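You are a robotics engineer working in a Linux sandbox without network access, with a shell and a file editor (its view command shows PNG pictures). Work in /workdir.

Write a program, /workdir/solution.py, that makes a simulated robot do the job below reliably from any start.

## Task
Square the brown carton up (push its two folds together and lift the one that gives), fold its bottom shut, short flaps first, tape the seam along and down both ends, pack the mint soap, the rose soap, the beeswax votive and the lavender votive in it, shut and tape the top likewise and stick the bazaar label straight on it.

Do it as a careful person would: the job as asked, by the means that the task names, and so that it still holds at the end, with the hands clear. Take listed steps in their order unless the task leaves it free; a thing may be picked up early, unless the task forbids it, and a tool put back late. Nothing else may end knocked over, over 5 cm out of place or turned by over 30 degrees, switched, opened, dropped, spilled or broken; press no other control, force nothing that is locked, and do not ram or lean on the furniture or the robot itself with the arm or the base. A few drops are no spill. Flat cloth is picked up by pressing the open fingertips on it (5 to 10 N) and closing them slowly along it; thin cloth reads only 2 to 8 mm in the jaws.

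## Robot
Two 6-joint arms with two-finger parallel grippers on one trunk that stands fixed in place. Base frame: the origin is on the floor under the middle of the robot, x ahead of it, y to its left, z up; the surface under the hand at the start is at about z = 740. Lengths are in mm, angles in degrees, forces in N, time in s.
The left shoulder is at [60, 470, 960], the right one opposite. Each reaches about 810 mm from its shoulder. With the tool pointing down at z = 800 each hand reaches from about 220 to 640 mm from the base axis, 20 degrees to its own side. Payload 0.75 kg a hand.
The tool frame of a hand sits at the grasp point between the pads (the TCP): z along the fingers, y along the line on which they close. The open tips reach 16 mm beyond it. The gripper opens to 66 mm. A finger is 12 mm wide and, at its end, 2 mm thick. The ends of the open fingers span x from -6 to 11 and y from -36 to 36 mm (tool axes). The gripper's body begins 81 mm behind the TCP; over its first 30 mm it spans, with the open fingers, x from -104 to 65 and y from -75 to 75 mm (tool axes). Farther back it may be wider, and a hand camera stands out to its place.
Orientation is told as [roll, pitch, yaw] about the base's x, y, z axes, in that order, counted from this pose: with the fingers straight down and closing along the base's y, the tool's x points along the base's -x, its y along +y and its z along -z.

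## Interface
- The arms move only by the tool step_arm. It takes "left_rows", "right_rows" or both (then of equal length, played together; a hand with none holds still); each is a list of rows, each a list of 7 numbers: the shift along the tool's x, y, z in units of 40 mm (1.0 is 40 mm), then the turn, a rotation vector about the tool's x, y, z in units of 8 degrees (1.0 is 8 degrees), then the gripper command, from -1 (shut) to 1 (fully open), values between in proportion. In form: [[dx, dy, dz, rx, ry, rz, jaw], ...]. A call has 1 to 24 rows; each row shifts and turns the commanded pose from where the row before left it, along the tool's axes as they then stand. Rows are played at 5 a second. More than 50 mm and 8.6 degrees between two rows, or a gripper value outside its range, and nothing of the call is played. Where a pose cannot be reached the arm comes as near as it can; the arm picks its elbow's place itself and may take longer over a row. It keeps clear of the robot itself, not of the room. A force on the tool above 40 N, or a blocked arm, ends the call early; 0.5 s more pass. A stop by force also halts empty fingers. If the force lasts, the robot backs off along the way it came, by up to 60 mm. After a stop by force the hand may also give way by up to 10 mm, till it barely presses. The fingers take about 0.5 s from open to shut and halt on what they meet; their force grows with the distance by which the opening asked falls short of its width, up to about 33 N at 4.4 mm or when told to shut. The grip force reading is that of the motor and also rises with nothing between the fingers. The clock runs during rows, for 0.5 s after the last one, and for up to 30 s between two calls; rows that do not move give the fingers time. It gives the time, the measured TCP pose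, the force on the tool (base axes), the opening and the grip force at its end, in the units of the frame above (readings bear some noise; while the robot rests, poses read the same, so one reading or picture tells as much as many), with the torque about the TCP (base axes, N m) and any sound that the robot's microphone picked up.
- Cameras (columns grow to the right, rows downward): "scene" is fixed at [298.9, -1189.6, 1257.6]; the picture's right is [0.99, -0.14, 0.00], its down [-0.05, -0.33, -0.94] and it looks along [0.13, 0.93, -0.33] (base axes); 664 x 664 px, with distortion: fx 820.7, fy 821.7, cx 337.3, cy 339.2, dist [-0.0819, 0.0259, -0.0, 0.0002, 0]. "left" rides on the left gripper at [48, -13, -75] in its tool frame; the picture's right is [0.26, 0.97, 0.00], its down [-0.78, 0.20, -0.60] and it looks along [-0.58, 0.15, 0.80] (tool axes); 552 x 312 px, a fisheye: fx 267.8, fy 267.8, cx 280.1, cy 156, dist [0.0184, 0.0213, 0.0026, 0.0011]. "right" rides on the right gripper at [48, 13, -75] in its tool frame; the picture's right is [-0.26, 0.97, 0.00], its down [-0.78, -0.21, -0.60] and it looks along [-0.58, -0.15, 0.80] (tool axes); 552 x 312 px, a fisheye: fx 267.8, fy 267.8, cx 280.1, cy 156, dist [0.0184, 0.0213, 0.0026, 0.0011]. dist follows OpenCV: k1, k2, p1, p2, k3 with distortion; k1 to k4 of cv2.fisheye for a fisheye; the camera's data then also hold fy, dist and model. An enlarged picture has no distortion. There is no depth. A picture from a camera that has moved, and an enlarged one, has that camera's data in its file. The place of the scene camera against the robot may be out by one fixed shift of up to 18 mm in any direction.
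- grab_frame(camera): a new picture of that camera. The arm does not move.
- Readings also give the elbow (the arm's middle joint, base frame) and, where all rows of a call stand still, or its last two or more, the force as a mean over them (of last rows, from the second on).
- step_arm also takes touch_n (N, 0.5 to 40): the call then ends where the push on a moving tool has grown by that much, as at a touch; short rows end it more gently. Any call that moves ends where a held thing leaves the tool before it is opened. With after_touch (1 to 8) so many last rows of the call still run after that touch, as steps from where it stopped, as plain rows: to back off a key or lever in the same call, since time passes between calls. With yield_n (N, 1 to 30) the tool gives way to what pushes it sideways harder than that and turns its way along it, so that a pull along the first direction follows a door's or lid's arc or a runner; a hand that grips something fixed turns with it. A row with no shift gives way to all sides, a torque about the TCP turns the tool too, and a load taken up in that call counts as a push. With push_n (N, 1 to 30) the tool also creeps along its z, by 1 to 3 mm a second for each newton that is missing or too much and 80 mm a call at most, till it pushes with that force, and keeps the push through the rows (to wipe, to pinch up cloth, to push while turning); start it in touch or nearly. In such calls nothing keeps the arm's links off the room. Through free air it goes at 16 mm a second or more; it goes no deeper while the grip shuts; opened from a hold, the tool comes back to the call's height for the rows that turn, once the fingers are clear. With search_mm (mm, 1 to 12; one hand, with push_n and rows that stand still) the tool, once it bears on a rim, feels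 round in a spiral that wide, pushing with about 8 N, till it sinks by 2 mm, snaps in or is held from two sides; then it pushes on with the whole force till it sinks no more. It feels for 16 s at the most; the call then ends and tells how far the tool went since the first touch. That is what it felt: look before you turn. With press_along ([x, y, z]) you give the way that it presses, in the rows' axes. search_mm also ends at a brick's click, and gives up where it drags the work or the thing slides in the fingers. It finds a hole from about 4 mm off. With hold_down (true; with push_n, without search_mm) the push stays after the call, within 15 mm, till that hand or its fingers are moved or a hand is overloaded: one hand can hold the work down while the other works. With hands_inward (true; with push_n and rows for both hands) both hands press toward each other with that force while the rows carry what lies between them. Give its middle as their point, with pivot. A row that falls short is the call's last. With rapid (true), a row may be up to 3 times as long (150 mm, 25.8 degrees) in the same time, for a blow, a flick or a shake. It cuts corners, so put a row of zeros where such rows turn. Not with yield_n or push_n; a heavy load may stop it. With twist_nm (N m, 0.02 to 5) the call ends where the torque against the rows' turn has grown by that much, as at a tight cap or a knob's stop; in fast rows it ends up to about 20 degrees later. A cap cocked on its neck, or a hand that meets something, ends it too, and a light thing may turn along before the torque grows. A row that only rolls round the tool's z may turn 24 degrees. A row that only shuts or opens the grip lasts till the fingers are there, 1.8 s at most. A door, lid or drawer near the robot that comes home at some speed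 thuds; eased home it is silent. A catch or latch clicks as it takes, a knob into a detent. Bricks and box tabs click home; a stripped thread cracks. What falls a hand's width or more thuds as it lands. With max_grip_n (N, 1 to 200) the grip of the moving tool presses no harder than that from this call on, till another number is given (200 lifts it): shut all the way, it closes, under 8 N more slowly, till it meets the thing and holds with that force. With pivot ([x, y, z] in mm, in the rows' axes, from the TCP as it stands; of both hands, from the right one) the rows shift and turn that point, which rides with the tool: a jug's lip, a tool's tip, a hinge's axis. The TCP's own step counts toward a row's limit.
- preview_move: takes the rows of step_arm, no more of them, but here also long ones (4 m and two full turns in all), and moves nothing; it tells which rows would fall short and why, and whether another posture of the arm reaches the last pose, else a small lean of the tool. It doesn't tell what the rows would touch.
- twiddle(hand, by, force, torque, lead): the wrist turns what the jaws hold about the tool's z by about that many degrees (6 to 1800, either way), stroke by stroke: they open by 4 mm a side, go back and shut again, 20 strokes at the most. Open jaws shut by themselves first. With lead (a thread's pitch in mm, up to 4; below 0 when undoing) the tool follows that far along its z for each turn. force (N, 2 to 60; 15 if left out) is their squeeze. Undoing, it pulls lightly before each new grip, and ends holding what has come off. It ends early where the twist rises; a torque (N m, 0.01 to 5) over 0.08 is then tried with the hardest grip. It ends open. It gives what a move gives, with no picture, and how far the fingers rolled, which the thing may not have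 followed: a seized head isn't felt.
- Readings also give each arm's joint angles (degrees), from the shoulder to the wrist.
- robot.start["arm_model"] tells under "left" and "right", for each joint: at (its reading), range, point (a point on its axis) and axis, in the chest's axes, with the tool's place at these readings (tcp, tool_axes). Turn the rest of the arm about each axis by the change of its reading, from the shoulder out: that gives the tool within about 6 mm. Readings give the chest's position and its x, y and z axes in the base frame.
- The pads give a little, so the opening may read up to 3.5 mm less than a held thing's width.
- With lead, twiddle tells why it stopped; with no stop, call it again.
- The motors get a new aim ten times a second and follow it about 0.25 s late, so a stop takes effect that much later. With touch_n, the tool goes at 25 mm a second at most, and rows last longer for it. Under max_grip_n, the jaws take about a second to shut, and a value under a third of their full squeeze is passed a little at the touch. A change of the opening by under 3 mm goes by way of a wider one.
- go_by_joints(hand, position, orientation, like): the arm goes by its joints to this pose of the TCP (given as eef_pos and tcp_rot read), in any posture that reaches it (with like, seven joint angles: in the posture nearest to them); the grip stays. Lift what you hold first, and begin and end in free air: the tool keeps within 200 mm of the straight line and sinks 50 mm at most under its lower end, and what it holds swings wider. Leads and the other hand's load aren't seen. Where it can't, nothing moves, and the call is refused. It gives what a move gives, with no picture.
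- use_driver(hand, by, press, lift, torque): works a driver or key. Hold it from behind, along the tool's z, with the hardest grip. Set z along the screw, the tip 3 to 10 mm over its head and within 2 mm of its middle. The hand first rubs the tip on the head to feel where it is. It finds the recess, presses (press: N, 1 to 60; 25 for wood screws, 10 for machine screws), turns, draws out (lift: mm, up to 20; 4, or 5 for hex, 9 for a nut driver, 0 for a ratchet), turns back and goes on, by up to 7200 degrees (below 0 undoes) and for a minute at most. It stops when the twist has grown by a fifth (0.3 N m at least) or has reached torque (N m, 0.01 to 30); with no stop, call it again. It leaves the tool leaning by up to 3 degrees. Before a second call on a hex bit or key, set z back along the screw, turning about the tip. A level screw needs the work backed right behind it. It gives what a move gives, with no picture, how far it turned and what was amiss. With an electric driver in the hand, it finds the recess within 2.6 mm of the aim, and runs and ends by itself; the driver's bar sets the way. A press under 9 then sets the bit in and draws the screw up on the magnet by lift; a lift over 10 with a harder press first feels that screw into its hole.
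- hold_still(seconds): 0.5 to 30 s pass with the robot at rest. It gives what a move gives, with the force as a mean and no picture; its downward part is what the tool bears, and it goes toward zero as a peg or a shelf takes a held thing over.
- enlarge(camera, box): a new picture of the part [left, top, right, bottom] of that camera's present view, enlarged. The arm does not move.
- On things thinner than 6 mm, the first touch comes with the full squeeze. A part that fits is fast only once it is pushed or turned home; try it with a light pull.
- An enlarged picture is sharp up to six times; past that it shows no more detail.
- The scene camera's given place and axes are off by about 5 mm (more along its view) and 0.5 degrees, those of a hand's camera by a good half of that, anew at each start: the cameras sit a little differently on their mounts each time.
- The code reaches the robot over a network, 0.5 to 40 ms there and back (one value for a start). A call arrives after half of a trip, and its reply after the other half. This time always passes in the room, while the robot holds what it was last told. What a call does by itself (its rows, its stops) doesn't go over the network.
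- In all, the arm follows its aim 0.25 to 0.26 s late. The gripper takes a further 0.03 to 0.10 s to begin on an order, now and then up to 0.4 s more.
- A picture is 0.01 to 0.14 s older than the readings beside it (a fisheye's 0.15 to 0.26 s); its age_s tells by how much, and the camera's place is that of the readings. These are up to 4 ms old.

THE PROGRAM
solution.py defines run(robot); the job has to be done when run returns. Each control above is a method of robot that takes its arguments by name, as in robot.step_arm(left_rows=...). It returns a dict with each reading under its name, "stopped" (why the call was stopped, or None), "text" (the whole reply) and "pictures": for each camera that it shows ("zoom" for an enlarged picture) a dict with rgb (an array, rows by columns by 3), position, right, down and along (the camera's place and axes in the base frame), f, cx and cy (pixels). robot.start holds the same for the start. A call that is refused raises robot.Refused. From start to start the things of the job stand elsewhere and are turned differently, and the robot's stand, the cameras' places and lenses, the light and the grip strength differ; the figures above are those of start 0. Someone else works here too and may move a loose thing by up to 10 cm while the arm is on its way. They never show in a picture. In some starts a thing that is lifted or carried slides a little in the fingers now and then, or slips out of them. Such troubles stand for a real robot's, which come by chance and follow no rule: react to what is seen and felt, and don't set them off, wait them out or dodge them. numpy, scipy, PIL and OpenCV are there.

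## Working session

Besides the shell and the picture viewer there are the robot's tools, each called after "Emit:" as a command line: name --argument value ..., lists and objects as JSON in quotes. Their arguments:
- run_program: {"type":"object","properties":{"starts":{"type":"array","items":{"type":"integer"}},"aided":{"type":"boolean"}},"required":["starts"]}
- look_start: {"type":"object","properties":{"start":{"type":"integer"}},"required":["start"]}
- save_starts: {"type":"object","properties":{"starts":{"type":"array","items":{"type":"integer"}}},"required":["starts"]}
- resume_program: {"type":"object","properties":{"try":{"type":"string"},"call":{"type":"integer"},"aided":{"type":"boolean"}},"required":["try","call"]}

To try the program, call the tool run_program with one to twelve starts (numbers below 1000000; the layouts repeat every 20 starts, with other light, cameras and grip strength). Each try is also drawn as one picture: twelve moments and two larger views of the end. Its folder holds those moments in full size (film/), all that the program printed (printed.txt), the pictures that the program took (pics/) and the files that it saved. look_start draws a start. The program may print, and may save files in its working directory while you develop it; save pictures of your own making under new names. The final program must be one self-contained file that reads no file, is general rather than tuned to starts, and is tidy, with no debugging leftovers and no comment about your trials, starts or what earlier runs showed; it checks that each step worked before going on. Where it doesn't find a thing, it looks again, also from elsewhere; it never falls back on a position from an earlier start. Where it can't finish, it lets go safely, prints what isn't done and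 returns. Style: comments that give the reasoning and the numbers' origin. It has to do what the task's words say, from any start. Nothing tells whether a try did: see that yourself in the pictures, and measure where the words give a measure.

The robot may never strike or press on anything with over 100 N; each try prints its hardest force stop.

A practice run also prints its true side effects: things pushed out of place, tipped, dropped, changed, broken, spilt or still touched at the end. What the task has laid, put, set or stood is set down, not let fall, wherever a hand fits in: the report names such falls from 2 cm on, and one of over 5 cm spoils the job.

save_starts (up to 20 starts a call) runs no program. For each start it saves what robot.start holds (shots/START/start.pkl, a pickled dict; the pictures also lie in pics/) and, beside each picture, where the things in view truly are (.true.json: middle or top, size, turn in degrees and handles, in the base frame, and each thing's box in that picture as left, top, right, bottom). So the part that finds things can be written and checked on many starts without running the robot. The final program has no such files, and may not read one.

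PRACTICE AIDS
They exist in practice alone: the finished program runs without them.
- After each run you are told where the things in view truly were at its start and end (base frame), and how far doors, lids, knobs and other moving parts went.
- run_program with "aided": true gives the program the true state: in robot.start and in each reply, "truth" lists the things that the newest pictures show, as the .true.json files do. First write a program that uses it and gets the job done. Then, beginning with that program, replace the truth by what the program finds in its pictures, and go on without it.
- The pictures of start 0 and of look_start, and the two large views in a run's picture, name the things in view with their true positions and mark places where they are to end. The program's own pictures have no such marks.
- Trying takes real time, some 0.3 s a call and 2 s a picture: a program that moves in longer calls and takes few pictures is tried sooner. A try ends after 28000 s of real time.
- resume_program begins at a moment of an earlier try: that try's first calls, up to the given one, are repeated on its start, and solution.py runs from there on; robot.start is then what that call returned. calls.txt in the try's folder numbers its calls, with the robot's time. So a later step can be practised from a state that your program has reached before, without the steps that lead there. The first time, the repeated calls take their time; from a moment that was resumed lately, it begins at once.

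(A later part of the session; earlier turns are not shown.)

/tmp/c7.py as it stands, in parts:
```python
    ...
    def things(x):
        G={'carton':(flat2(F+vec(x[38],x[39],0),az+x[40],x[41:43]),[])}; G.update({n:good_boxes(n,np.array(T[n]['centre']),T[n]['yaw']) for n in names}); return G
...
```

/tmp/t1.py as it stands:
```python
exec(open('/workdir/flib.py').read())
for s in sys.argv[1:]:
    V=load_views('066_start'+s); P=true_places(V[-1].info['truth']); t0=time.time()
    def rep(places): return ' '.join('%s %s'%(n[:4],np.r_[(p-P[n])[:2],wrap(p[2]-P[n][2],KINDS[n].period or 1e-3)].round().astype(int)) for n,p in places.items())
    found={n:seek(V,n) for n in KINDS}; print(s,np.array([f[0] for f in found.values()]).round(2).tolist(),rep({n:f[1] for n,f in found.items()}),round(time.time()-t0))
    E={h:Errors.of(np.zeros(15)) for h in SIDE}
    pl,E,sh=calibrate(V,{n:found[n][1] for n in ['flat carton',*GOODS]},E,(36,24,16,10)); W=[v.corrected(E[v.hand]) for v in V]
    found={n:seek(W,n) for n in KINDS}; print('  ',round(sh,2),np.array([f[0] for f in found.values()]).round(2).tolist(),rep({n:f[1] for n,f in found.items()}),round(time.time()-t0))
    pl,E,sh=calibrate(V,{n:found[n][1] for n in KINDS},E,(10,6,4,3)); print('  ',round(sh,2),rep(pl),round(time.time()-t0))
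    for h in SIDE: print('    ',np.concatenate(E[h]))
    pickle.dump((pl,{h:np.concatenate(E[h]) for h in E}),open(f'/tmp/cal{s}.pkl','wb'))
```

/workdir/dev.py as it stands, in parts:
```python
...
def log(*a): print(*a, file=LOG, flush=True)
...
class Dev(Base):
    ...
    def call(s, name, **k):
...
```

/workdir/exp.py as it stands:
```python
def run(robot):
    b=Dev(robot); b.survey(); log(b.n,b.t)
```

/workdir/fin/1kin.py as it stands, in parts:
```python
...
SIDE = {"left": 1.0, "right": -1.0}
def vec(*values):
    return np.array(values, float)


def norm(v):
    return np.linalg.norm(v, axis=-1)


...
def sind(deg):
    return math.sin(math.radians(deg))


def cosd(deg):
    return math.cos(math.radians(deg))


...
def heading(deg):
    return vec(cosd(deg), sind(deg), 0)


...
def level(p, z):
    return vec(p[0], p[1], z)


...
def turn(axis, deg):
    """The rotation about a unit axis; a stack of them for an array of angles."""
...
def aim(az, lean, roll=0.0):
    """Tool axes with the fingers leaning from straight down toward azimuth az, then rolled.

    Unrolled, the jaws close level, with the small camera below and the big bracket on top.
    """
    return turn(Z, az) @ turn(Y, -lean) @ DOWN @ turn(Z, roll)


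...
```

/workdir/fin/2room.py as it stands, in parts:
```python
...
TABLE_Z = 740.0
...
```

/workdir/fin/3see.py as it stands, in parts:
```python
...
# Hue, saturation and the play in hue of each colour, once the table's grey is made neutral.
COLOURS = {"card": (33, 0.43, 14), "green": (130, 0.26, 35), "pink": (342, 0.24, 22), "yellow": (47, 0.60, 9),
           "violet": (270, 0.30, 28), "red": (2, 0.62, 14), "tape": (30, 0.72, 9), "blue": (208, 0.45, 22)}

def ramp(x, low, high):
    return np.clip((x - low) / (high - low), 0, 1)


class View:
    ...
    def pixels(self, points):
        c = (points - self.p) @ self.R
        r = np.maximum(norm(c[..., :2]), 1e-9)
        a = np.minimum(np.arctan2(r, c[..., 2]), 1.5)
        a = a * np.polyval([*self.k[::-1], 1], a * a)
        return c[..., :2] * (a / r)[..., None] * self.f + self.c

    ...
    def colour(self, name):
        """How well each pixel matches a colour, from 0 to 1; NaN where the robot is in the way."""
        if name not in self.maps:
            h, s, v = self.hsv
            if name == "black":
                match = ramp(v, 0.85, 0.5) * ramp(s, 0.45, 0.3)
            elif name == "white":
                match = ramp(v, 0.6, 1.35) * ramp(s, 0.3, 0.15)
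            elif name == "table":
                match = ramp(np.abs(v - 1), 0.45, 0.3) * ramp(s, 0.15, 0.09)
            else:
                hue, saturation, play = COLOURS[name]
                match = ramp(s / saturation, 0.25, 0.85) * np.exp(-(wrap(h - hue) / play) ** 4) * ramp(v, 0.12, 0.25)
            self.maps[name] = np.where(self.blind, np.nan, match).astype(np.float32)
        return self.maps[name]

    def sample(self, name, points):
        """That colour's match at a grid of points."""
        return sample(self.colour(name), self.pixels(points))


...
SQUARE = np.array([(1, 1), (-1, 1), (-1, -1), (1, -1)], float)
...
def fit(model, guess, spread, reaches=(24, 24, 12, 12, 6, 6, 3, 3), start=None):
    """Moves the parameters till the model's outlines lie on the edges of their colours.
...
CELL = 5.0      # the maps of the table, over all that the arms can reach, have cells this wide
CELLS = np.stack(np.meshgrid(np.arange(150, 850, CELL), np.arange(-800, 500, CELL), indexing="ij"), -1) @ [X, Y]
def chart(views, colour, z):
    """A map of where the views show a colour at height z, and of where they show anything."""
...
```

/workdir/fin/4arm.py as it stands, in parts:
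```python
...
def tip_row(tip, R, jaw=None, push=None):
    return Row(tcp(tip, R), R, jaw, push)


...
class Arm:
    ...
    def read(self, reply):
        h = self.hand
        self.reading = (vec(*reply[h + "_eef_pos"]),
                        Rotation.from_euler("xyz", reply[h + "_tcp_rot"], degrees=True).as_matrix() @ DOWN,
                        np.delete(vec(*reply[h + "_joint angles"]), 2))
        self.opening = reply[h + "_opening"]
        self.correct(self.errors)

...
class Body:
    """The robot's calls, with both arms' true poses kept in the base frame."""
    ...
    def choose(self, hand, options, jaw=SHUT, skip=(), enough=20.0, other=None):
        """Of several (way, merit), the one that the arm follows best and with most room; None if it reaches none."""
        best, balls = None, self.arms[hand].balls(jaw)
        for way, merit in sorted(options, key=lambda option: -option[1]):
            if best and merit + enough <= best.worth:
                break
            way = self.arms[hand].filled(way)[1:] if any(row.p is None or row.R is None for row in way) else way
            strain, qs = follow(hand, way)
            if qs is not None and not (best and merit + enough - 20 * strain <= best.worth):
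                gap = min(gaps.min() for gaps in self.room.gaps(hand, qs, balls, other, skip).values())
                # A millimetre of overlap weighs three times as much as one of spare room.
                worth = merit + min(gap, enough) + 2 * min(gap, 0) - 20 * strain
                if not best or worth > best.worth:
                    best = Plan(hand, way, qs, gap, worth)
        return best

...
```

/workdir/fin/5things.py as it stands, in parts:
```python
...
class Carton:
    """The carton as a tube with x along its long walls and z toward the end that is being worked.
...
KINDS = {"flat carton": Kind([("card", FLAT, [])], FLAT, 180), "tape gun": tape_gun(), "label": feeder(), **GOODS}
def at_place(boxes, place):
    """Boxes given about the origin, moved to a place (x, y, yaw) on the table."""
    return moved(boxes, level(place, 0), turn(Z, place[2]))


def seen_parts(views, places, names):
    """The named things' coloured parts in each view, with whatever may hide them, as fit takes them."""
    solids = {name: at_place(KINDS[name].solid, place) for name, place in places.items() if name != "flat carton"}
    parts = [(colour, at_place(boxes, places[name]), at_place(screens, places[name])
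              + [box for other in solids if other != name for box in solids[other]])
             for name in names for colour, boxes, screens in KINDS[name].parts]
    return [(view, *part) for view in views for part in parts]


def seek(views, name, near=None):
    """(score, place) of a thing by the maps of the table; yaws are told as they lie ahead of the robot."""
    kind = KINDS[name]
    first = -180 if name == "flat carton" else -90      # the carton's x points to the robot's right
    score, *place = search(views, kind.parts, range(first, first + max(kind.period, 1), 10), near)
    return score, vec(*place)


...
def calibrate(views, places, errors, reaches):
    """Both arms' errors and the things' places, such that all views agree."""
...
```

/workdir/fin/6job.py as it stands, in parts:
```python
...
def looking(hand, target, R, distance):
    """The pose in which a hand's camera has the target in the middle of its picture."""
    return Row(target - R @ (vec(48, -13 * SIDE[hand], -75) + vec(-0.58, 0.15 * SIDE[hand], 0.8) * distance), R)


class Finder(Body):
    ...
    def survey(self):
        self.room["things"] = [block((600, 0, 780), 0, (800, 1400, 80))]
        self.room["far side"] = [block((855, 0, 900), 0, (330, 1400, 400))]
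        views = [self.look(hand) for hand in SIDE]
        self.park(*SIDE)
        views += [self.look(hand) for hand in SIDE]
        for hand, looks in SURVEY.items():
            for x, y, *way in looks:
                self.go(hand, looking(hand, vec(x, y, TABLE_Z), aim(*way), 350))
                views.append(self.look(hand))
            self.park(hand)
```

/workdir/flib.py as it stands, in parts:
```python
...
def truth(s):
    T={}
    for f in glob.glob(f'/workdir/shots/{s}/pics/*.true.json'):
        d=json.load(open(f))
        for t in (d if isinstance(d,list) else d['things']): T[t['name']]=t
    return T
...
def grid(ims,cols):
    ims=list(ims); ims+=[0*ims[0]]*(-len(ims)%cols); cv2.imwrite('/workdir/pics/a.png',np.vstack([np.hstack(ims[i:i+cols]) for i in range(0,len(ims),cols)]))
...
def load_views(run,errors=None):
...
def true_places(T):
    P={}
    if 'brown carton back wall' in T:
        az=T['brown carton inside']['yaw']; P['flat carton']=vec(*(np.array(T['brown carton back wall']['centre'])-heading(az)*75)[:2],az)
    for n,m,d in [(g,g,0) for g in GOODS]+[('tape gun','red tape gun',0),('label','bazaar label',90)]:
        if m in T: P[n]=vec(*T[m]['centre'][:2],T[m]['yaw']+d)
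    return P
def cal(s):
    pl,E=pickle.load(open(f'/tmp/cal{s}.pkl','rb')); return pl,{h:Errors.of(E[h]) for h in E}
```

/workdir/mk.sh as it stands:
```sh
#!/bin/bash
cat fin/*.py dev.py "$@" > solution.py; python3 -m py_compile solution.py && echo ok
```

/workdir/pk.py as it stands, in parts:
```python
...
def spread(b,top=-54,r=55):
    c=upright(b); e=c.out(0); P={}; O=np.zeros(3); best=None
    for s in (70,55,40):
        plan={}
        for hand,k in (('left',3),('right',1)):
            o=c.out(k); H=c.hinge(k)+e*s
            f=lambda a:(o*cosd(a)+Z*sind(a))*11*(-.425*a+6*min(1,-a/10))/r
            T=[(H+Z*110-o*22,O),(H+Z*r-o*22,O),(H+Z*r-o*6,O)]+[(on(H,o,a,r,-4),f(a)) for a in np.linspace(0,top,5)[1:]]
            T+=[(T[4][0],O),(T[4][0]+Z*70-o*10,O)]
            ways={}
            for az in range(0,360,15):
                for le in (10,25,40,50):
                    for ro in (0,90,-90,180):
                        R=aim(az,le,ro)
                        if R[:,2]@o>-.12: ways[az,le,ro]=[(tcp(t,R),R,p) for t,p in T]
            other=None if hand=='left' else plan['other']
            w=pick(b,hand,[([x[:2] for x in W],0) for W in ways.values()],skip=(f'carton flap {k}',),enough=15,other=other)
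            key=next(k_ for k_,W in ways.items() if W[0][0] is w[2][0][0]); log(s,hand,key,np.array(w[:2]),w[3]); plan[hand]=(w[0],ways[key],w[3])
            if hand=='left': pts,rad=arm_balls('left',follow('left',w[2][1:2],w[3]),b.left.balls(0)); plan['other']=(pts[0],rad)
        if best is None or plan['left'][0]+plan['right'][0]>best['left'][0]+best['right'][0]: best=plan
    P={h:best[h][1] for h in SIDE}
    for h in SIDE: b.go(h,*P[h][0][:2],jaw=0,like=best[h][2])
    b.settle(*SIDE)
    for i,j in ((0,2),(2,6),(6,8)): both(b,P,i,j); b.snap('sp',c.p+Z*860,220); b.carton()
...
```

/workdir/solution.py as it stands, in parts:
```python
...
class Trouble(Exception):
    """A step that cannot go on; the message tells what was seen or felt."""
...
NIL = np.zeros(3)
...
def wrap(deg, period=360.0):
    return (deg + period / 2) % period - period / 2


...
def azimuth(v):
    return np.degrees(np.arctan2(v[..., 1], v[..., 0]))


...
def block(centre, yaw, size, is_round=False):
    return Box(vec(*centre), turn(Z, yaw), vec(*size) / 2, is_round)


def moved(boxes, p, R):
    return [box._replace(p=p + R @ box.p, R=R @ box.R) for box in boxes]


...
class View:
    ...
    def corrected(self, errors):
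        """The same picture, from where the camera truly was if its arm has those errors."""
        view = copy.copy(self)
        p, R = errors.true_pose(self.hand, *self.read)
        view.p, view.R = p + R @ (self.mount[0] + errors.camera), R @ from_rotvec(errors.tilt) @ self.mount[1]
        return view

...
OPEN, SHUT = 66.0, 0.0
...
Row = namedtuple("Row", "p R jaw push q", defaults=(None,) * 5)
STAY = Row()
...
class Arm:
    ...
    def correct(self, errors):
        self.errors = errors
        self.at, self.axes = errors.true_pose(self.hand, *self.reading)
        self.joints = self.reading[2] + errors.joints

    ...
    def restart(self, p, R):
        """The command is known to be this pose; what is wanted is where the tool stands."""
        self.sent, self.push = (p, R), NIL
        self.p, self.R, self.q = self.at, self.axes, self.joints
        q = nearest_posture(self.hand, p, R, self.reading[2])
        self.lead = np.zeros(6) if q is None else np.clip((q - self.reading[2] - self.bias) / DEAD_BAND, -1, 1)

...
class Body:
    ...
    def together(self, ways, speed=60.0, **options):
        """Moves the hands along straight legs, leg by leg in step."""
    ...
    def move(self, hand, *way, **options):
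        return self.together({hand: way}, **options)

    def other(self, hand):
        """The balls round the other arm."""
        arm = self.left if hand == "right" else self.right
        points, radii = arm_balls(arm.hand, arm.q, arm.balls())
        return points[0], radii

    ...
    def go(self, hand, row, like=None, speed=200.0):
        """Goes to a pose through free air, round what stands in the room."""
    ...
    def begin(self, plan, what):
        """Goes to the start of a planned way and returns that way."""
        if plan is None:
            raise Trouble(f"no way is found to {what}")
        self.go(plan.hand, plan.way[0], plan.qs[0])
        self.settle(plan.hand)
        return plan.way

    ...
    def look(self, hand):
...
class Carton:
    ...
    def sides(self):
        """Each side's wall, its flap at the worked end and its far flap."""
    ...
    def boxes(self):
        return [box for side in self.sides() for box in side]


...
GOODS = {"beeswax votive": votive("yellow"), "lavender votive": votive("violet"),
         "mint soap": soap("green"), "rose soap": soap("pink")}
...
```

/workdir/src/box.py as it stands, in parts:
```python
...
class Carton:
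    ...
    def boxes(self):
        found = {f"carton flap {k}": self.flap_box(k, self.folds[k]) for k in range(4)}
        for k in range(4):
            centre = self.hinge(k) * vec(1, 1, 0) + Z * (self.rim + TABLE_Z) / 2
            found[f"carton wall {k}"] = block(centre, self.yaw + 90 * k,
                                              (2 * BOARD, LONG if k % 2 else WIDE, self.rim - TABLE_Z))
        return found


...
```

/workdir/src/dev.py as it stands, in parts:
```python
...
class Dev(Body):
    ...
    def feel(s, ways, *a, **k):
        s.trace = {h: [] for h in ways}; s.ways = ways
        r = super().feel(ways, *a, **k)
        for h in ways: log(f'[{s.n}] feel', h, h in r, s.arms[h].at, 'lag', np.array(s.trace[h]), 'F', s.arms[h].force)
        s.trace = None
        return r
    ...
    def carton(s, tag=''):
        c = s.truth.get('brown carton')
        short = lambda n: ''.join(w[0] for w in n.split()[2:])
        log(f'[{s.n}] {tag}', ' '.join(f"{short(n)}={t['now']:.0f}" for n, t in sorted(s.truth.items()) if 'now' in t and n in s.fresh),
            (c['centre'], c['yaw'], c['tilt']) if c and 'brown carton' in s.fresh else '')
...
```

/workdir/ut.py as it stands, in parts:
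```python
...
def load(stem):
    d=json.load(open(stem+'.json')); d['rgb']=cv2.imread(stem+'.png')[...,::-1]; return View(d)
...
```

```bash
cd /workdir; python3 - <<'E'
s=open('fin/3see.py').read()
s=s.replace('''COLOURS = {"card": (33, 0.43, 14), "green": (130, 0.26, 35), "pink": (342, 0.24, 22), "yellow": (47, 0.60, 9),
           "violet": (270, 0.30, 28), "red": (2, 0.62, 14), "tape": (30, 0.72, 9), "blue": (208, 0.45, 22)}''',
'''COLOURS = {"card": (34, 0.43, 15), "green": (130, 0.26, 35), "pink": (338, 0.24, 24), "yellow": (48, 0.68, 14),
           "violet": (270, 0.30, 28), "red": (2, 0.62, 14), "tape": (30, 0.72, 9)}''')
s=s.replace('''            self.maps[name] = np.where''','''                if name in ("green", "pink"):
                    match = self.with_glare(match * ramp(s, 0.6, 0.5))
            self.maps[name] = np.where''')
s=s.replace('''    def sample(self, name, points):''','''    def with_glare(self, match):
        """Glare bleaches a soap's top, which still belongs to the coloured sides that it adjoins."""
        glare = ((self.rgb.max(2) > 250) | (self.hsv[2] > 1.35)) & (self.hsv[1] < 0.22)
        count, labels, stats, _ = cv2.connectedComponentsWithStats(np.uint8(glare))
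        border = np.bincount(labels[cv2.dilate(np.uint8(match > 0.5), np.ones((3, 3))) > 0], minlength=count)
        adjoins = (border > np.sqrt(stats[:, cv2.CC_STAT_AREA])) & (np.arange(count) > 0)
        return np.maximum(match, adjoins[labels])

    def sample(self, name, points):''')
open('fin/3see.py','w').write(s)
E
(python3 /tmp/t1.py 1 2 9 > /tmp/o1 2>&1 &  python3 /tmp/t1.py 0 6 7 > /tmp/o2 2>&1; wait); grep -v '^     ' /tmp/o1 /tmp/o2 -h | cut -c1-200; grep -h "red tape gun middle" runs/*/printed.txt | head -2
cat > /tmp/t2.py <<'E'
exec(open('/workdir/flib.py').read())
st=pickle.load(open('/workdir/shots/0/start.pkl','rb'))
class M: start=st
for s in range(20):
    T=truth(s); P=true_places(T); b=Body(M); x=P['flat carton']; u=heading(x[2]); w=heading(x[2]+90); F=level(x,740)-u*185
    if s<10: P.update(true_places(load_views(f'066_start{s}')[-1].info['truth']))
    for n in P:
        if n in('label','tape gun'): b.room[n]=at_place(KINDS[n].solid,P[n])
    arc=lambda t: F+u*(220+150*cosd(t))+Z*(150*sind(t)+3)
    out=[]
    for off in (-35,0,35):
        r=[]
        for hand in SIDE:
            O={}
            for beta in range(-45,46,15):
                for lean in ((40,45,50) if hand=='left' else (26,32,40)):
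                  for ro in (90,-90):
                    R=aim(x[2]+(0 if hand=='left' else 180),lean,ro)@turn(Y,beta)
                    tips=[F-u*8+Z*60,F-u*8] if hand=='left' else [arc(0)+u*22+Z*60,arc(0)+u*22]+[arc(t) for t in (0,30,60,90,112,134)]
                    O[beta,lean,ro]=([tip_row(t+w*off,R) for t in tips],-abs(beta)/3-abs(lean-(45 if hand=='left' else 32))/2)
            p=b.choose(hand,O.values(),skip=('table',),enough=12)
            r.append('none' if p is None else '%s g%d w%d q3 %d'%(next(k for k in O if O[k][0] is p.way),min(p.gap,99),p.worth,p.qs[:,2].min()))
        out.append(' / '.join(r))
    print(s,' || '.join(out))
E
python3 /tmp/t2.py
```

```text
1 [0.73, 0.37, 0.18, 0.31, 0.39, 0.46, 0.48] flat [-2 -8 -3] tape [-3 -7  6] labe [-146 -717    6] bees [ 4 25  0] lave [ 13 -16   0] mint [  6 -11  -8] rose [ 0 -5  2] 13
   0.92 [0.82, 0.45, 0.34, 0.68, 0.96, 0.84, 0.73] flat [-2 -3 -3] tape [-3 -7 -4] labe [-1 -2 -4] bees [-1  0  0] lave [-2 -1  0] mint [-4 -1  2] rose [-5 -5  2] 29
   0.83 flat [-4 -3  0] tape [-4 -4  1] labe [-2 -3  0] bees [-2 -2  0] lave [-1 -3  0] mint [-2 -2 -1] rose [-3 -4 -1] 37
2 [0.74, 0.45, 0.2, 0.57, 0.19, 0.25, 0.36] flat [-3 -9 -1] tape [5 0 6] labe [-12 -21 -94] bees [ 8 -8  0] lave [-15  40   0] mint [-30  13  -9] rose [ 21   2 -23] 14
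   0.95 [0.91, 0.49, 0.35, 0.86, 0.94, 0.78, 0.8] flat [-3  6 -1] tape [-5 15  6] labe [-12   4   6] bees [-7  7  0] lave [-10   5   0] mint [-10   3   1] rose [-9  2 -3] 31
   0.86 flat [-4  5  1] tape [1 9 1] labe [-8  8  1] bees [-7  6  0] lave [-7  8  0] mint [-7  4  1] rose [-9  5  1] 39
9 [0.63, 0.41, 0.18, 0.68, 0.56, 0.45, 0.47] flat [ 6 -3  7] tape [-17 -10  15] labe [-136 -643   -5] bees [-5  5  0] lave [  5 -12   0] mint [-2 10  5] rose [-2  1  7] 15
   0.91 [0.79, 0.49, 0.26, 0.82, 0.9, 0.69, 0.73] flat [ 6  2 -3] tape [ 3 10 -5] labe [-1  7 -5] bees [0 5 0] lave [0 3 0] mint [3 5 5] rose [-2  6  7] 31
   0.78 flat [5 4 0] tape [ 8  5 -1] labe [1 5 0] bees [1 4 0] lave [1 4 0] mint [1 4 1] rose [1 4 0] 38
0 [0.72, 0.43, 0.24, 0.64, 0.49, 0.46, 0.45] flat [  7 -11  -3] tape [ 4 -7 -2] labe [ 14   3 165] bees [10  5  0] lave [-2 11  0] mint [8 3 0] rose [11 13  2] 14
   0.94 [0.89, 0.51, 0.34, 0.83, 0.97, 0.83, 0.84] flat [ 7  4 -3] tape [ 9  3 -2] labe [-1  3  5] bees [0 0 0] lave [3 6 0] mint [3 3 0] rose [1 3 2] 29
   0.85 flat [5 1 0] tape [9 2 0] labe [2 3 1] bees [1 2 0] lave [3 4 0] mint [3 1 1] rose [3 2 1] 37
6 [0.72, 0.31, 0.23, 0.77, 0.68, 0.38, 0.66] flat [ 5 -5  0] tape [  6 -29 -10] labe [-10   5   0] bees [-4  1  0] lave [-3  3  0] mint [  4 -12   8] rose [4 3 3] 15
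   0.95 [0.96, 0.41, 0.36, 0.81, 0.94, 0.73, 0.82] flat [0 0 0] tape [ 1 11  0] labe [0 0 0] bees [1 1 0] lave [2 3 0] mint [-1  3  8] rose [-1  3  3] 31
   0.86 flat [1 1 0] tape [ 4  3 -1] labe [-1  2  0] bees [0 1 0] lave [1 2 0] mint [0 1 0] rose [0 1 0] 40
7 [0.57, 0.31, 0.23, 0.64, 0.48, 0.25, 0.6] flat [ -3 -22  -2] tape [14 -6  8] labe [-20  21 101] bees [ 1 24  0] lave [4 2 0] mint [-12  -5  28] rose [-20   1   2] 14
   0.92 [0.89, 0.56, 0.35, 0.86, 0.94, 0.8, 0.8] flat [-3 -2 -2] tape [ -6 -11  -2] labe [ 0 -4  1] bees [-4 -6  0] lave [-1 -3  0] mint [-2 -5 -2] rose [ 0 -4 -8] 30
   0.84 flat [-5 -5 -1] tape [-5 -8  0] labe [-1 -6 -1] bees [ 1 -4  0] lave [-2 -4  0] mint [-1 -4 -1] rose [ 1 -7 -1] 38
0 (0, 50, 90) g17 w9 q3 76 / (0, 32, 90) g18 w12 q3 96 || (15, 45, 90) g13 w6 q3 80 / (0, 26, 90) g19 w9 q3 84 || (45, 50, 90) g24 w-14 q3 87 / (-15, 32, 90) g5 w0 q3 92
1 (0, 45, 90) g86 w12 q3 88 / (0, 26, 90) g18 w9 q3 116 || (0, 40, -90) g16 w9 q3 77 / (0, 26, 90) g14 w9 q3 111 || (0, 45, 90) g33 w8 q3 69 / (0, 26, 90) g14 w9 q3 104
2 (-15, 45, -90) g42 w7 q3 62 / (0, 32, 90) g47 w12 q3 101 || (-30, 50, -90) g36 w-1 q3 67 / (0, 32, 90) g41 w12 q3 95 || (-45, 40, -90) g53 w-33 q3 63 / (0, 32, 90) g27 w12 q3 88
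3 (-15, 45, -90) g37 w7 q3 56 / (0, 26, 90) g-13 w-43 q3 46 || (-15, 45, -90) g59 w7 q3 60 / (-15, 26, 90) g-11 w-41 q3 55 || (-15, 40, -90) g97 w4 q3 58 / (-30, 26, 90) g-16 w-62 q3 63
4 (15, 45, -90) g61 w7 q3 73 / (0, 26, 90) g7 w4 q3 108 || (15, 45, -90) g35 w7 q3 65 / (0, 26, 90) g6 w3 q3 100 || (0, 45, -90) g18 w9 q3 72 / (-15, 26, 90) g6 w-1 q3 105
5 (0, 45, -90) g23 w12 q3 78 / (0, 26, 90) g14 w9 q3 109 || (0, 45, 90) g45 w8 q3 69 / (0, 26, 90) g14 w9 q3 101 || (0, 40, 90) g19 w9 q3 55 / (0, 26, 90) g14 w9 q3 93
6 (0, 45, -90) g33 w12 q3 63 / (0, 32, 90) g17 w12 q3 108 || (15, 40, 90) g76 w-6 q3 63 / (-15, 32, 90) g16 w7 q3 112 || (15, 45, 90) g42 w-1 q3 56 / (-15, 26, 90) g2 w-5 q3 102
7 (-15, 50, 90) g40 w4 q3 88 / (0, 26, 90) g11 w8 q3 102 || (0, 50, 90) g26 w2 q3 93 / (-15, 26, 90) g5 w-2 q3 107 || (45, 45, 90) g51 w-3 q3 88 / (-15, 26, 90) g-12 w-44 q3 98
8 (15, 45, -90) g99 w4 q3 91 / (0, 26, 90) g1 w-1 q3 71 || (15, 45, -90) g79 w7 q3 88 / (-15, 26, 90) g-1 w-12 q3 79 || (15, 45, -90) g44 w7 q3 83 / (-30, 26, 90) g-14 w-59 q3 84
9 (15, 45, -90) g85 w7 q3 66 / (0, 32, 90) g14 w12 q3 127 || (-15, 45, 90) g85 w7 q3 57 / (0, 26, 90) g19 w9 q3 122 || (0, 45, 90) g83 w9 q3 65 / (-15, 26, 90) g13 w0 q3 127
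10 (0, 40, -90) g12 w9 q3 77 / (0, 32, 90) g99 w12 q3 108 || (0, 45, 90) g25 w8 q3 70 / (0, 32, 90) g99 w12 q3 100 || (15, 45, 90) g13 w-1 q3 74 / (0, 32, 90) g99 w12 q3 92
11 (30, 45, 90) g19 w2 q3 78 / (0, 32, 90) g99 w12 q3 58 || (-15, 45, 90) g72 w2 q3 82 / (0, 26, 90) g99 w9 q3 47 || (-15, 40, 90) g40 w4 q3 75 / (-15, 32, 90) g99 w7 q3 52
12 (0, 45, -90) g33 w12 q3 87 / (0, 32, 90) g99 w12 q3 95 || (0, 40, -90) g12 w9 q3 76 / (0, 32, 90) g99 w12 q3 87 || (0, 45, 90) g29 w8 q3 68 / (0, 32, 90) g99 w12 q3 77
13 (0, 45, 90) g85 w12 q3 96 / (0, 32, 90) g99 w12 q3 87 || (0, 45, 90) g54 w12 q3 87 / (0, 32, 90) g99 w12 q3 78 || (0, 50, 90) g26 w9 q3 79 / (0, 32, 90) g99 w12 q3 67
14 (0, 45, -90) g43 w11 q3 82 / (0, 32, 90) g99 w12 q3 89 || (0, 45, -90) g15 w12 q3 74 / (0, 32, 90) g99 w12 q3 79 || (0, 40, 90) g13 w9 q3 62 / (0, 32, 90) g99 w12 q3 67
15 none / (-45, 26, 90) g99 w-6 q3 59 || none / none || (-15, 40, 90) g17 w-4 q3 57 / none
16 (0, 45, 90) g34 w10 q3 116 / (0, 32, 90) g99 w12 q3 103 || (0, 45, 90) g69 w12 q3 111 / (0, 32, 90) g99 w12 q3 96 || (0, 45, 90) g99 w12 q3 104 / (0, 32, 90) g99 w12 q3 88
17 (0, 50, 90) g33 w7 q3 113 / (0, 32, 90) g99 w12 q3 103 || (0, 50, 90) g67 w9 q3 109 / (0, 32, 90) g99 w12 q3 95 || (0, 45, 90) g96 w9 q3 101 / (0, 32, 90) g99 w12 q3 86
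18 (0, 50, 90) g57 w7 q3 96 / (0, 32, 90) g99 w12 q3 115 || (0, 50, 90) g92 w9 q3 90 / (0, 32, 90) g99 w12 q3 108 || (0, 45, -90) g13 w12 q3 81 / (0, 32, 90) g99 w12 q3 100
19 none / (0, 32, 90) g99 w12 q3 102 || none / (0, 32, 90) g99 w12 q3 94 || none / (0, 32, 90) g99 w12 q3 85
```

```bash
cd /workdir; python3 - <<'E'
exec(open('flib.py').read())
ims=[]
for s in range(10):
    pl,E=cal(s); V=load_views(f'066_start{s}',E); k=2
    G=np.stack(np.meshgrid(np.arange(850,150,-2.5),np.arange(450,-750,-2.5),indexing='ij'),-1)@[X,Y]+Z*742; tot=0; sw=0
    for v in V:
        px=v.pixels(G); im=sample(np.where(v.blind[...,None],np.nan,v.rgb[...,::-1]).astype(np.float32),px); w=np.isfinite(im[...,:1])*(px[...,:1]>0)*(px[...,:1]<550)*(px[...,1:]>0)*(px[...,1:]<310)*(((v.p[2]-742)/norm(G-v.p)**2*300)**5)[...,None]
        tot=tot+w*np.nan_to_num(im); sw=sw+w
    im=np.uint8(tot/(sw+1e-9)).copy(); to=lambda p:(int((450-p[1])/2.5),int((850-p[0])/2.5))
    c=Carton(vec(400,-195,0),turn(Z,133)); cv2.polylines(im,[np.array([to(c.p+c.R@vec(110*a,75*b,0)) for a,b in SQUARE])],True,(255,0,0))
    for x in(300,400,500,600): cv2.circle(im,to((x,0)),2,(0,0,255),-1);cv2.circle(im,to((x,-470)),2,(0,0,255),-1)
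    cv2.putText(im,str(s),(3,18),0,.6,(0,255,255),2); ims.append(im)
grid(ims,4)
E
```

```text
(no output)
```

View /workdir/pics/a.png

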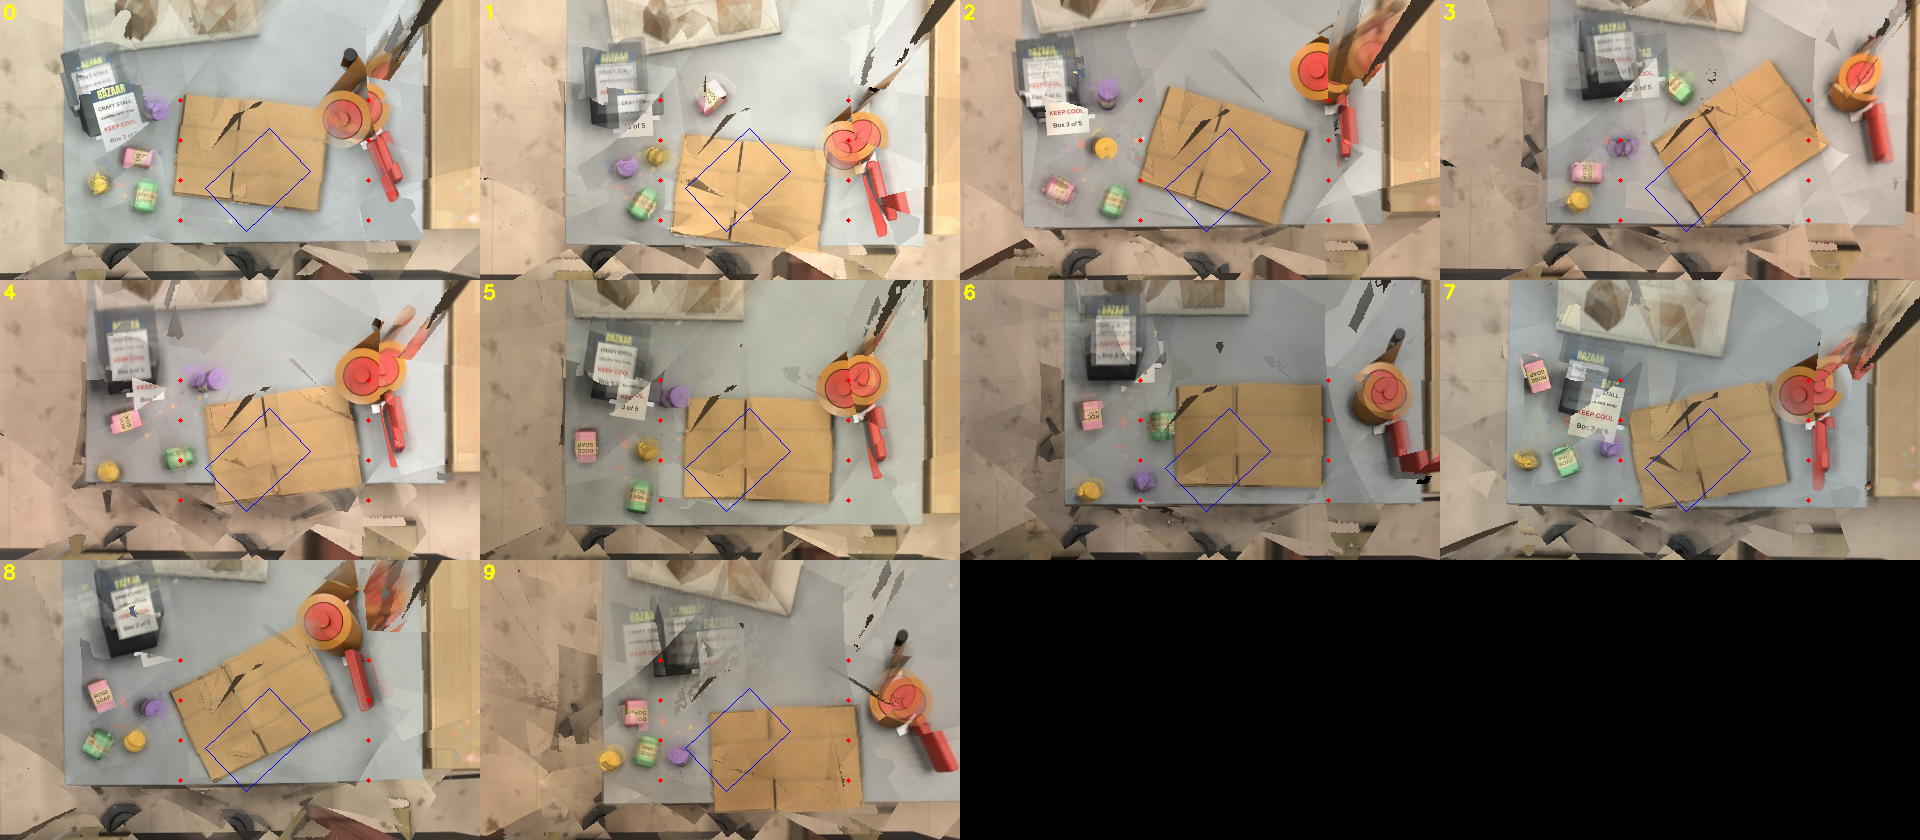

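```bash
cd /workdir
python3 - <<'E'
s=open('fin/5things.py').read()
s=s.replace('''def seen_parts(views, places, names):''','''def seen_parts(views, places, names, walls=()):''')
s=s.replace('''at_place(screens, places[name])
              + [box''','''at_place(screens, places[name]) + list(walls)
              + [box''')
s+='''

def table_edges(views):
    """The x of the table's near edge and the y of its left one: where its grey sets in most steeply."""
    match, seen = chart(views, "table", TABLE_Z)
    xs, ys = CELLS[:, 0, 0], CELLS[0, :, 1]
    rise = cv2.blur(np.diff(match, axis=0) * seen[1:] * seen[:-1], (1, 3))[:, np.abs(ys + 220) < 350].mean(1)
    fall = cv2.blur(-np.diff(match, axis=1) * seen[:, 1:] * seen[:, :-1], (3, 1))[np.abs(xs - 500) < 150].mean(0)
    return xs[np.argmax(rise * (xs[1:] < 400))] + CELL / 2, ys[np.argmax(fall * (ys[1:] > 50))] + CELL / 2
'''
open('fin/5things.py','w').write(s)
s=open('fin/4arm.py').read()
s=s.replace('''                gap = min(gaps.min() for gaps in self.room.gaps(hand, qs, balls, other, skip).values())
                # A millimetre of overlap weighs three times as much as one of spare room.
                worth = merit + min(gap, enough) + 2 * min(gap, 0) - 20 * strain
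''','''                # The table's height is known well, so the hand may come 15 mm nearer to it than to other things.
                gap = min(gaps.min() + 15 * (name == "table")
                          for name, gaps in self.room.gaps(hand, qs, balls, other, skip).items())
                # A millimetre of overlap weighs three times as much as one of spare room.
                worth = merit + min(gap, enough) + 2 * min(gap, 0) - 20 * strain - norm(qs[0] - self.arms[hand].q) / 100
''')
open('fin/4arm.py','w').write(s)
E
python3 - <<'E'
exec(open('flib.py').read())
for s in range(10):
    pl,E=cal(s); V=load_views(f'066_start{s}',E); out=[]
    for n in KINDS:
        f=fit(lambda x:seen_parts(V,{**pl,n:x},[n]),pl[n],(20,20,15),(3,)); out.append('%s %.2f/%d'%(n[:4],f.share,f.count))
    print(s,table_edges(V),*out)
E
```

```text
0 (np.float64(247.5), np.float64(292.5)) flat 0.94/1331 tape 0.66/269 labe 0.69/425 bees 0.89/167 lave 0.90/170 mint 0.91/323 rose 0.86/282
1 (np.float64(232.5), np.float64(237.5)) flat 0.91/1089 tape 0.61/237 labe 0.70/632 bees 0.98/257 lave 0.99/243 mint 0.87/274 rose 0.87/269
2 (np.float64(287.5), np.float64(297.5)) flat 0.92/1324 tape 0.65/214 labe 0.70/354 bees 0.94/257 lave 0.93/149 mint 0.93/324 rose 0.91/222
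3 (np.float64(287.5), np.float64(187.5)) flat 0.96/1177 tape 0.63/139 labe 0.64/484 bees 0.97/195 lave 0.98/217 mint 0.90/237 rose 0.93/274
4 (np.float64(342.5), np.float64(237.5)) flat 0.88/1208 tape 0.55/236 labe 0.66/465 bees 0.85/129 lave 1.00/213 mint 0.81/282 rose 0.88/274
5 (np.float64(237.5), np.float64(237.5)) flat 0.94/1279 tape 0.65/243 labe 0.64/500 bees 0.99/290 lave 0.99/208 mint 0.97/272 rose 0.92/306
6 (np.float64(287.5), np.float64(192.5)) flat 0.96/1128 tape 0.72/152 labe 0.63/459 bees 0.99/183 lave 0.92/250 mint 0.89/272 rose 0.96/309
7 (np.float64(282.5), np.float64(282.5)) flat 0.94/1258 tape 0.69/256 labe 0.67/608 bees 0.89/142 lave 0.98/248 mint 0.93/289 rose 0.94/97
8 (np.float64(292.5), np.float64(292.5)) flat 0.96/1333 tape 0.74/381 labe 0.67/334 bees 0.97/227 lave 1.00/280 mint 0.93/226 rose 0.94/206
9 (np.float64(242.5), np.float64(147.5)) flat 0.84/885 tape 0.66/128 labe 0.60/588 bees 0.97/221 lave 0.90/266 mint 0.84/302 rose 0.90/339
```

```bash
cd /workdir; cat > fin/6find.py <<'E'


# ---------------------------------------------------------------- finding things

# Looks at the table as (x, y, azimuth, lean, roll). Each arm's set turns every joint widely, to show its error.
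SURVEY = {"left": [(470, 60, -100, 75, 180), (440, -100, -60, 30, 90), (470, 60, -80, 45, -90),
                   (450, -300, -80, 45, -90), (470, 60, 0, 60, 180), (470, 60, 60, 30, 90)],
          "right": [(450, -300, 60, 75, 180), (450, -300, 120, 15, 0), (470, 60, 140, 45, 90),
                    (440, -100, 80, 45, 90), (450, -300, 0, 45, 180), (450, -300, -100, 30, -90)]}
PARK = {"left": Row(vec(310, 290, 1050), aim(-55, 8)), "right": Row(vec(310, -450, 1050), aim(40, 8))}
# Where to look for a thing that is not where it was.
SWEEP = [("left", 420, 100), ("right", 450, -200), ("right", 520, -500), ("left", 580, 100), ("right", 600, -150)]


def camera_axis(hand):
    return vec(-0.58, 0.15 * SIDE[hand], 0.8)


def looking(hand, target, R, distance):
    """The pose in which a hand's camera has the target in the middle of its picture."""
    return Row(target - R @ (vec(48, -13 * SIDE[hand], -75) + camera_axis(hand) * distance), R, OPEN)


def sound(found):
    """Whether a fit may be trusted: a right one has 55 to 100 % of its outline on edges, a wrong one under 35."""
    return found.share > 0.45 and found.count >= 12


class Finder(Body):
    """Knows where the loose things and the carton are, and keeps the room up to date with them."""

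    def __init__(self, robot):
        super().__init__(robot)
        self.places, self.carton, self.edges = {}, None, None
        self.room["far side"] = [block((855, 0, 900), 0, (330, 1400, 400))]      # where the leaflet stands

    def park(self, *hands):
        for hand in hands:
            if norm(self.arms[hand].p - PARK[hand].p) > 1:
                self.go(hand, PARK[hand])

    def note(self, name, place):
        self.places[name] = place
        self.room[name] = at_place(KINDS[name].solid, place)

    def forget(self, name):
        del self.places[name], self.room[name]

    def note_carton(self, carton):
        self.carton = carton
        for k, (wall, flap, far_flap) in enumerate(carton.sides()):
            self.room[f"carton wall {k}"], self.room[f"carton flap {k}"] = [wall, far_flap], [flap]

    def survey(self):
        """Looks over the table from many postures, which finds the things and the arms' errors together."""
        self.room["unknown"] = [block((600, 0, 780), 0, (800, 1400, 80))]
        views = [self.look(hand) for hand in SIDE]
        self.park(*SIDE)
        for hand, looks in SURVEY.items():
            views.append(self.look(hand))
            for x, y, *way in looks:
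                self.go(hand, looking(hand, vec(x, y, TABLE_Z), aim(*way), 350))
                views.append(self.look(hand))
            self.park(hand)
        errors = {hand: arm.errors for hand, arm in self.arms.items()}
        # The big and the brightly coloured things show even in the blurred maps of the raw readings.
        for names, reaches in ((["flat carton", *GOODS], (36, 24, 16, 10)), (KINDS, (10, 6, 4, 3))):
            places, errors, share = calibrate(views, {name: seek(views, name)[1] for name in names}, errors, reaches)
            views = [view.corrected(errors[view.hand]) for view in views]
        if share < 0.6:
            raise Trouble("the pictures of the table do not agree with each other")
        for hand, arm in self.arms.items():
            arm.correct(errors[hand])
            arm.restart(*arm.sent)
        self.edges = table_edges(views)
        for name, place in places.items():
            self.note(name, place)
        for name in places:
            self.find(name, views)
        del self.room["unknown"]

    def look_at(self, hand, target, distance=330.0, toward=None, slant=0.0):
        """A new view of a point, about slant from straight down and, if given, toward an azimuth."""
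        options = []
        for az, lean, roll in product(range(-180, 180, 20), (0, 20, 40, 60), (0, 90, -90, 180)):
            R = aim(az, lean, roll)
            sight = R @ camera_axis(hand)
            wanted = aim(azimuth(sight) if toward is None else toward, slant)[:, 2]
            options.append(([looking(hand, target, R, distance)], -norm(sight - wanted) * 40))
        plan = self.choose(hand, options, OPEN, enough=30, other=self.other(hand))
        if plan is None:
            raise Trouble(f"the {hand} hand cannot look at {np.round(target)}")
        self.go(hand, plan.way[0], plan.qs[0])
        return self.look(hand)

    def refit(self, name, views):
        """Seeks a thing in these views: where it was, then near there, then anywhere."""
        walls = self.carton.boxes() if self.carton else []
        was = self.places[name]
        for near in (False, was, None):
            guess = was if near is False else seek(views, name, near)[1]
            found = fit(lambda x: seen_parts(views, {**self.places, name: x}, [name], walls), guess, (20, 20, 15),
                        (16, 10, 6, 4, 3))
            if sound(found) and max(found.doubt[:2]) < 3:
                self.note(name, found.x)
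                return True
        return False

    def find(self, name, views=()):
        """Finds a thing anew, in those views if it shows there, else by looking about. Tells how far it has moved."""
        was = self.places[name]
        if not (views and self.refit(name, views)):
            for hand, x, y in [("left" if was[1] > 0 else "right", *was[:2])] + SWEEP:
                self.park(*set(SIDE) - {hand})
                if self.refit(name, [self.look_at(hand, vec(x, y, TABLE_Z))]):
                    break
            else:
                raise Trouble(f"the {name} is not to be seen")
        change = self.places[name] - was
        return norm(change[:2]) + abs(wrap(change[2], KINDS[name].period or 1))
E
rm fin/6job.py; cat > exp.py <<'E'
def drag(b,goal,F=6):
    place=b.places['flat carton']; O=[]
    for a,c in product((0,40,80,120),(0,-40)):
        for az,lean in product(range(-180,180,30),(0,15,30)):
            P=lambda x,z:tip_row(level(x,z)+turn(Z,x[2])@vec(a,c,0),aim(x[2]+az,lean))
            O.append(([P(place,800),P(place,752),P(goal,752),P(goal,800)],-math.hypot(a,c)/5-lean/5))
    plan=b.choose('right',O,OPEN,skip=('flat',)); log('drag',plan.gap,plan.worth,plan.way[1].p,plan.qs[0]); W=b.begin(plan,'drag')
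    R=b.right; b.move('right',Row(W[1].p+Z*10)); b.feel('right',-Z,24,step=2,lag=2); z=R.at[2]; log('touch',R.tip)
    b.move('right',Row(level(W[1].p,z),push=-Z*F),STAY); b.move('right',Row(level(W[2].p,z),W[2].R),STAY,speed=50); log('end',R.at-R.p)
    b.move('right',Row(push=NIL),W[3])
    log('moved',b.find('flat carton',[b.look_at('right',level(goal,740),380)]),place,goal,b.places['flat carton'])
def run(robot):
    b=Dev(robot); b.survey(); log(b.n,b.t,b.edges,b.places); b.save('survey')
    p=b.places['flat carton']
    drag(b,p+vec(-30,0,-15))
    drag(b,p,12)
E
cat >> dev.py <<'E'
    def save(s, tag):
        """checkpoint for resume"""
        d = {k: v for k, v in s.__dict__.items() if k not in ('robot', 'arms', 'left', 'right', 'room')}
        plain = lambda v: ('Carton', v.__dict__) if isinstance(v, Carton) else ('Box', tuple(v)) if isinstance(v, Box) else ('Errors', tuple(v)) if isinstance(v, Errors) else ('Row', tuple(v)) if isinstance(v, Row) else ('', v)
        state = ({k: plain(v) for k, v in d.items()}, {n: [plain(x) for x in bs] for n, bs in s.room.items()}, {h: {k: plain(v) for k, v in a.__dict__.items()} for h, a in s.arms.items()})
        open(f'ck_{s.n}_{tag}.txt', 'w').write(base64.b64encode(zlib.compress(pickle.dumps(state))).decode()); log(f'[{s.n}] t={s.t:.0f} == {tag}')
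    def load(s, text):
        def full(kind, v):
            if kind == 'Carton': c = Carton.__new__(Carton); c.__dict__.update(v); return c
            return globals()[kind](*v) if kind else v
        d, room, arms = pickle.loads(zlib.decompress(base64.b64decode(text)))
        s.__dict__.update({k: full(*v) for k, v in d.items()}); s.room.clear(); s.room.update({n: [full(*x) for x in bs] for n, bs in room.items()})
        for h, a in s.arms.items(): a.__dict__.update({k: full(*v) for k, v in arms[h].items()}); a.read(s.robot.start)
    def snap(s, name, centre, half=230):
        if not hasattr(s, 'scene'): s.scene = {k: v for k, v in s.call('grab_frame', camera='scene')['pictures']['scene'].items() if k != 'rgb'}
        c = s.scene; d = centre - vec(*c['position']); d = vec(d @ c['right'], d @ c['down'], d @ c['along']); px = d[:2] / d[2] * c['f'] + vec(c['cx'], c['cy'])
        r = min(c['f'] * half / norm(d), 331); px = np.clip(px, r, 663 - r)
        im = s.call('enlarge', camera='scene', box=[int(a) for a in (*(px - r), *(px + r))])['pictures']['zoom']['rgb']
        cv2.imwrite(f's{s.n:03d}_{name}.jpg', np.asarray(im)[..., ::-1])
E
cat > mk.sh <<'E'
#!/bin/bash
# mk.sh exp.py [checkpoint file]
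(cat fin/*.py dev.py; echo "STATE = '$([ -n "$2" ] && cat $2)'"; cat $1) > solution.py; python3 -m py_compile solution.py && echo ok $2
E
./mk.sh exp.py
```

```text
ok
```

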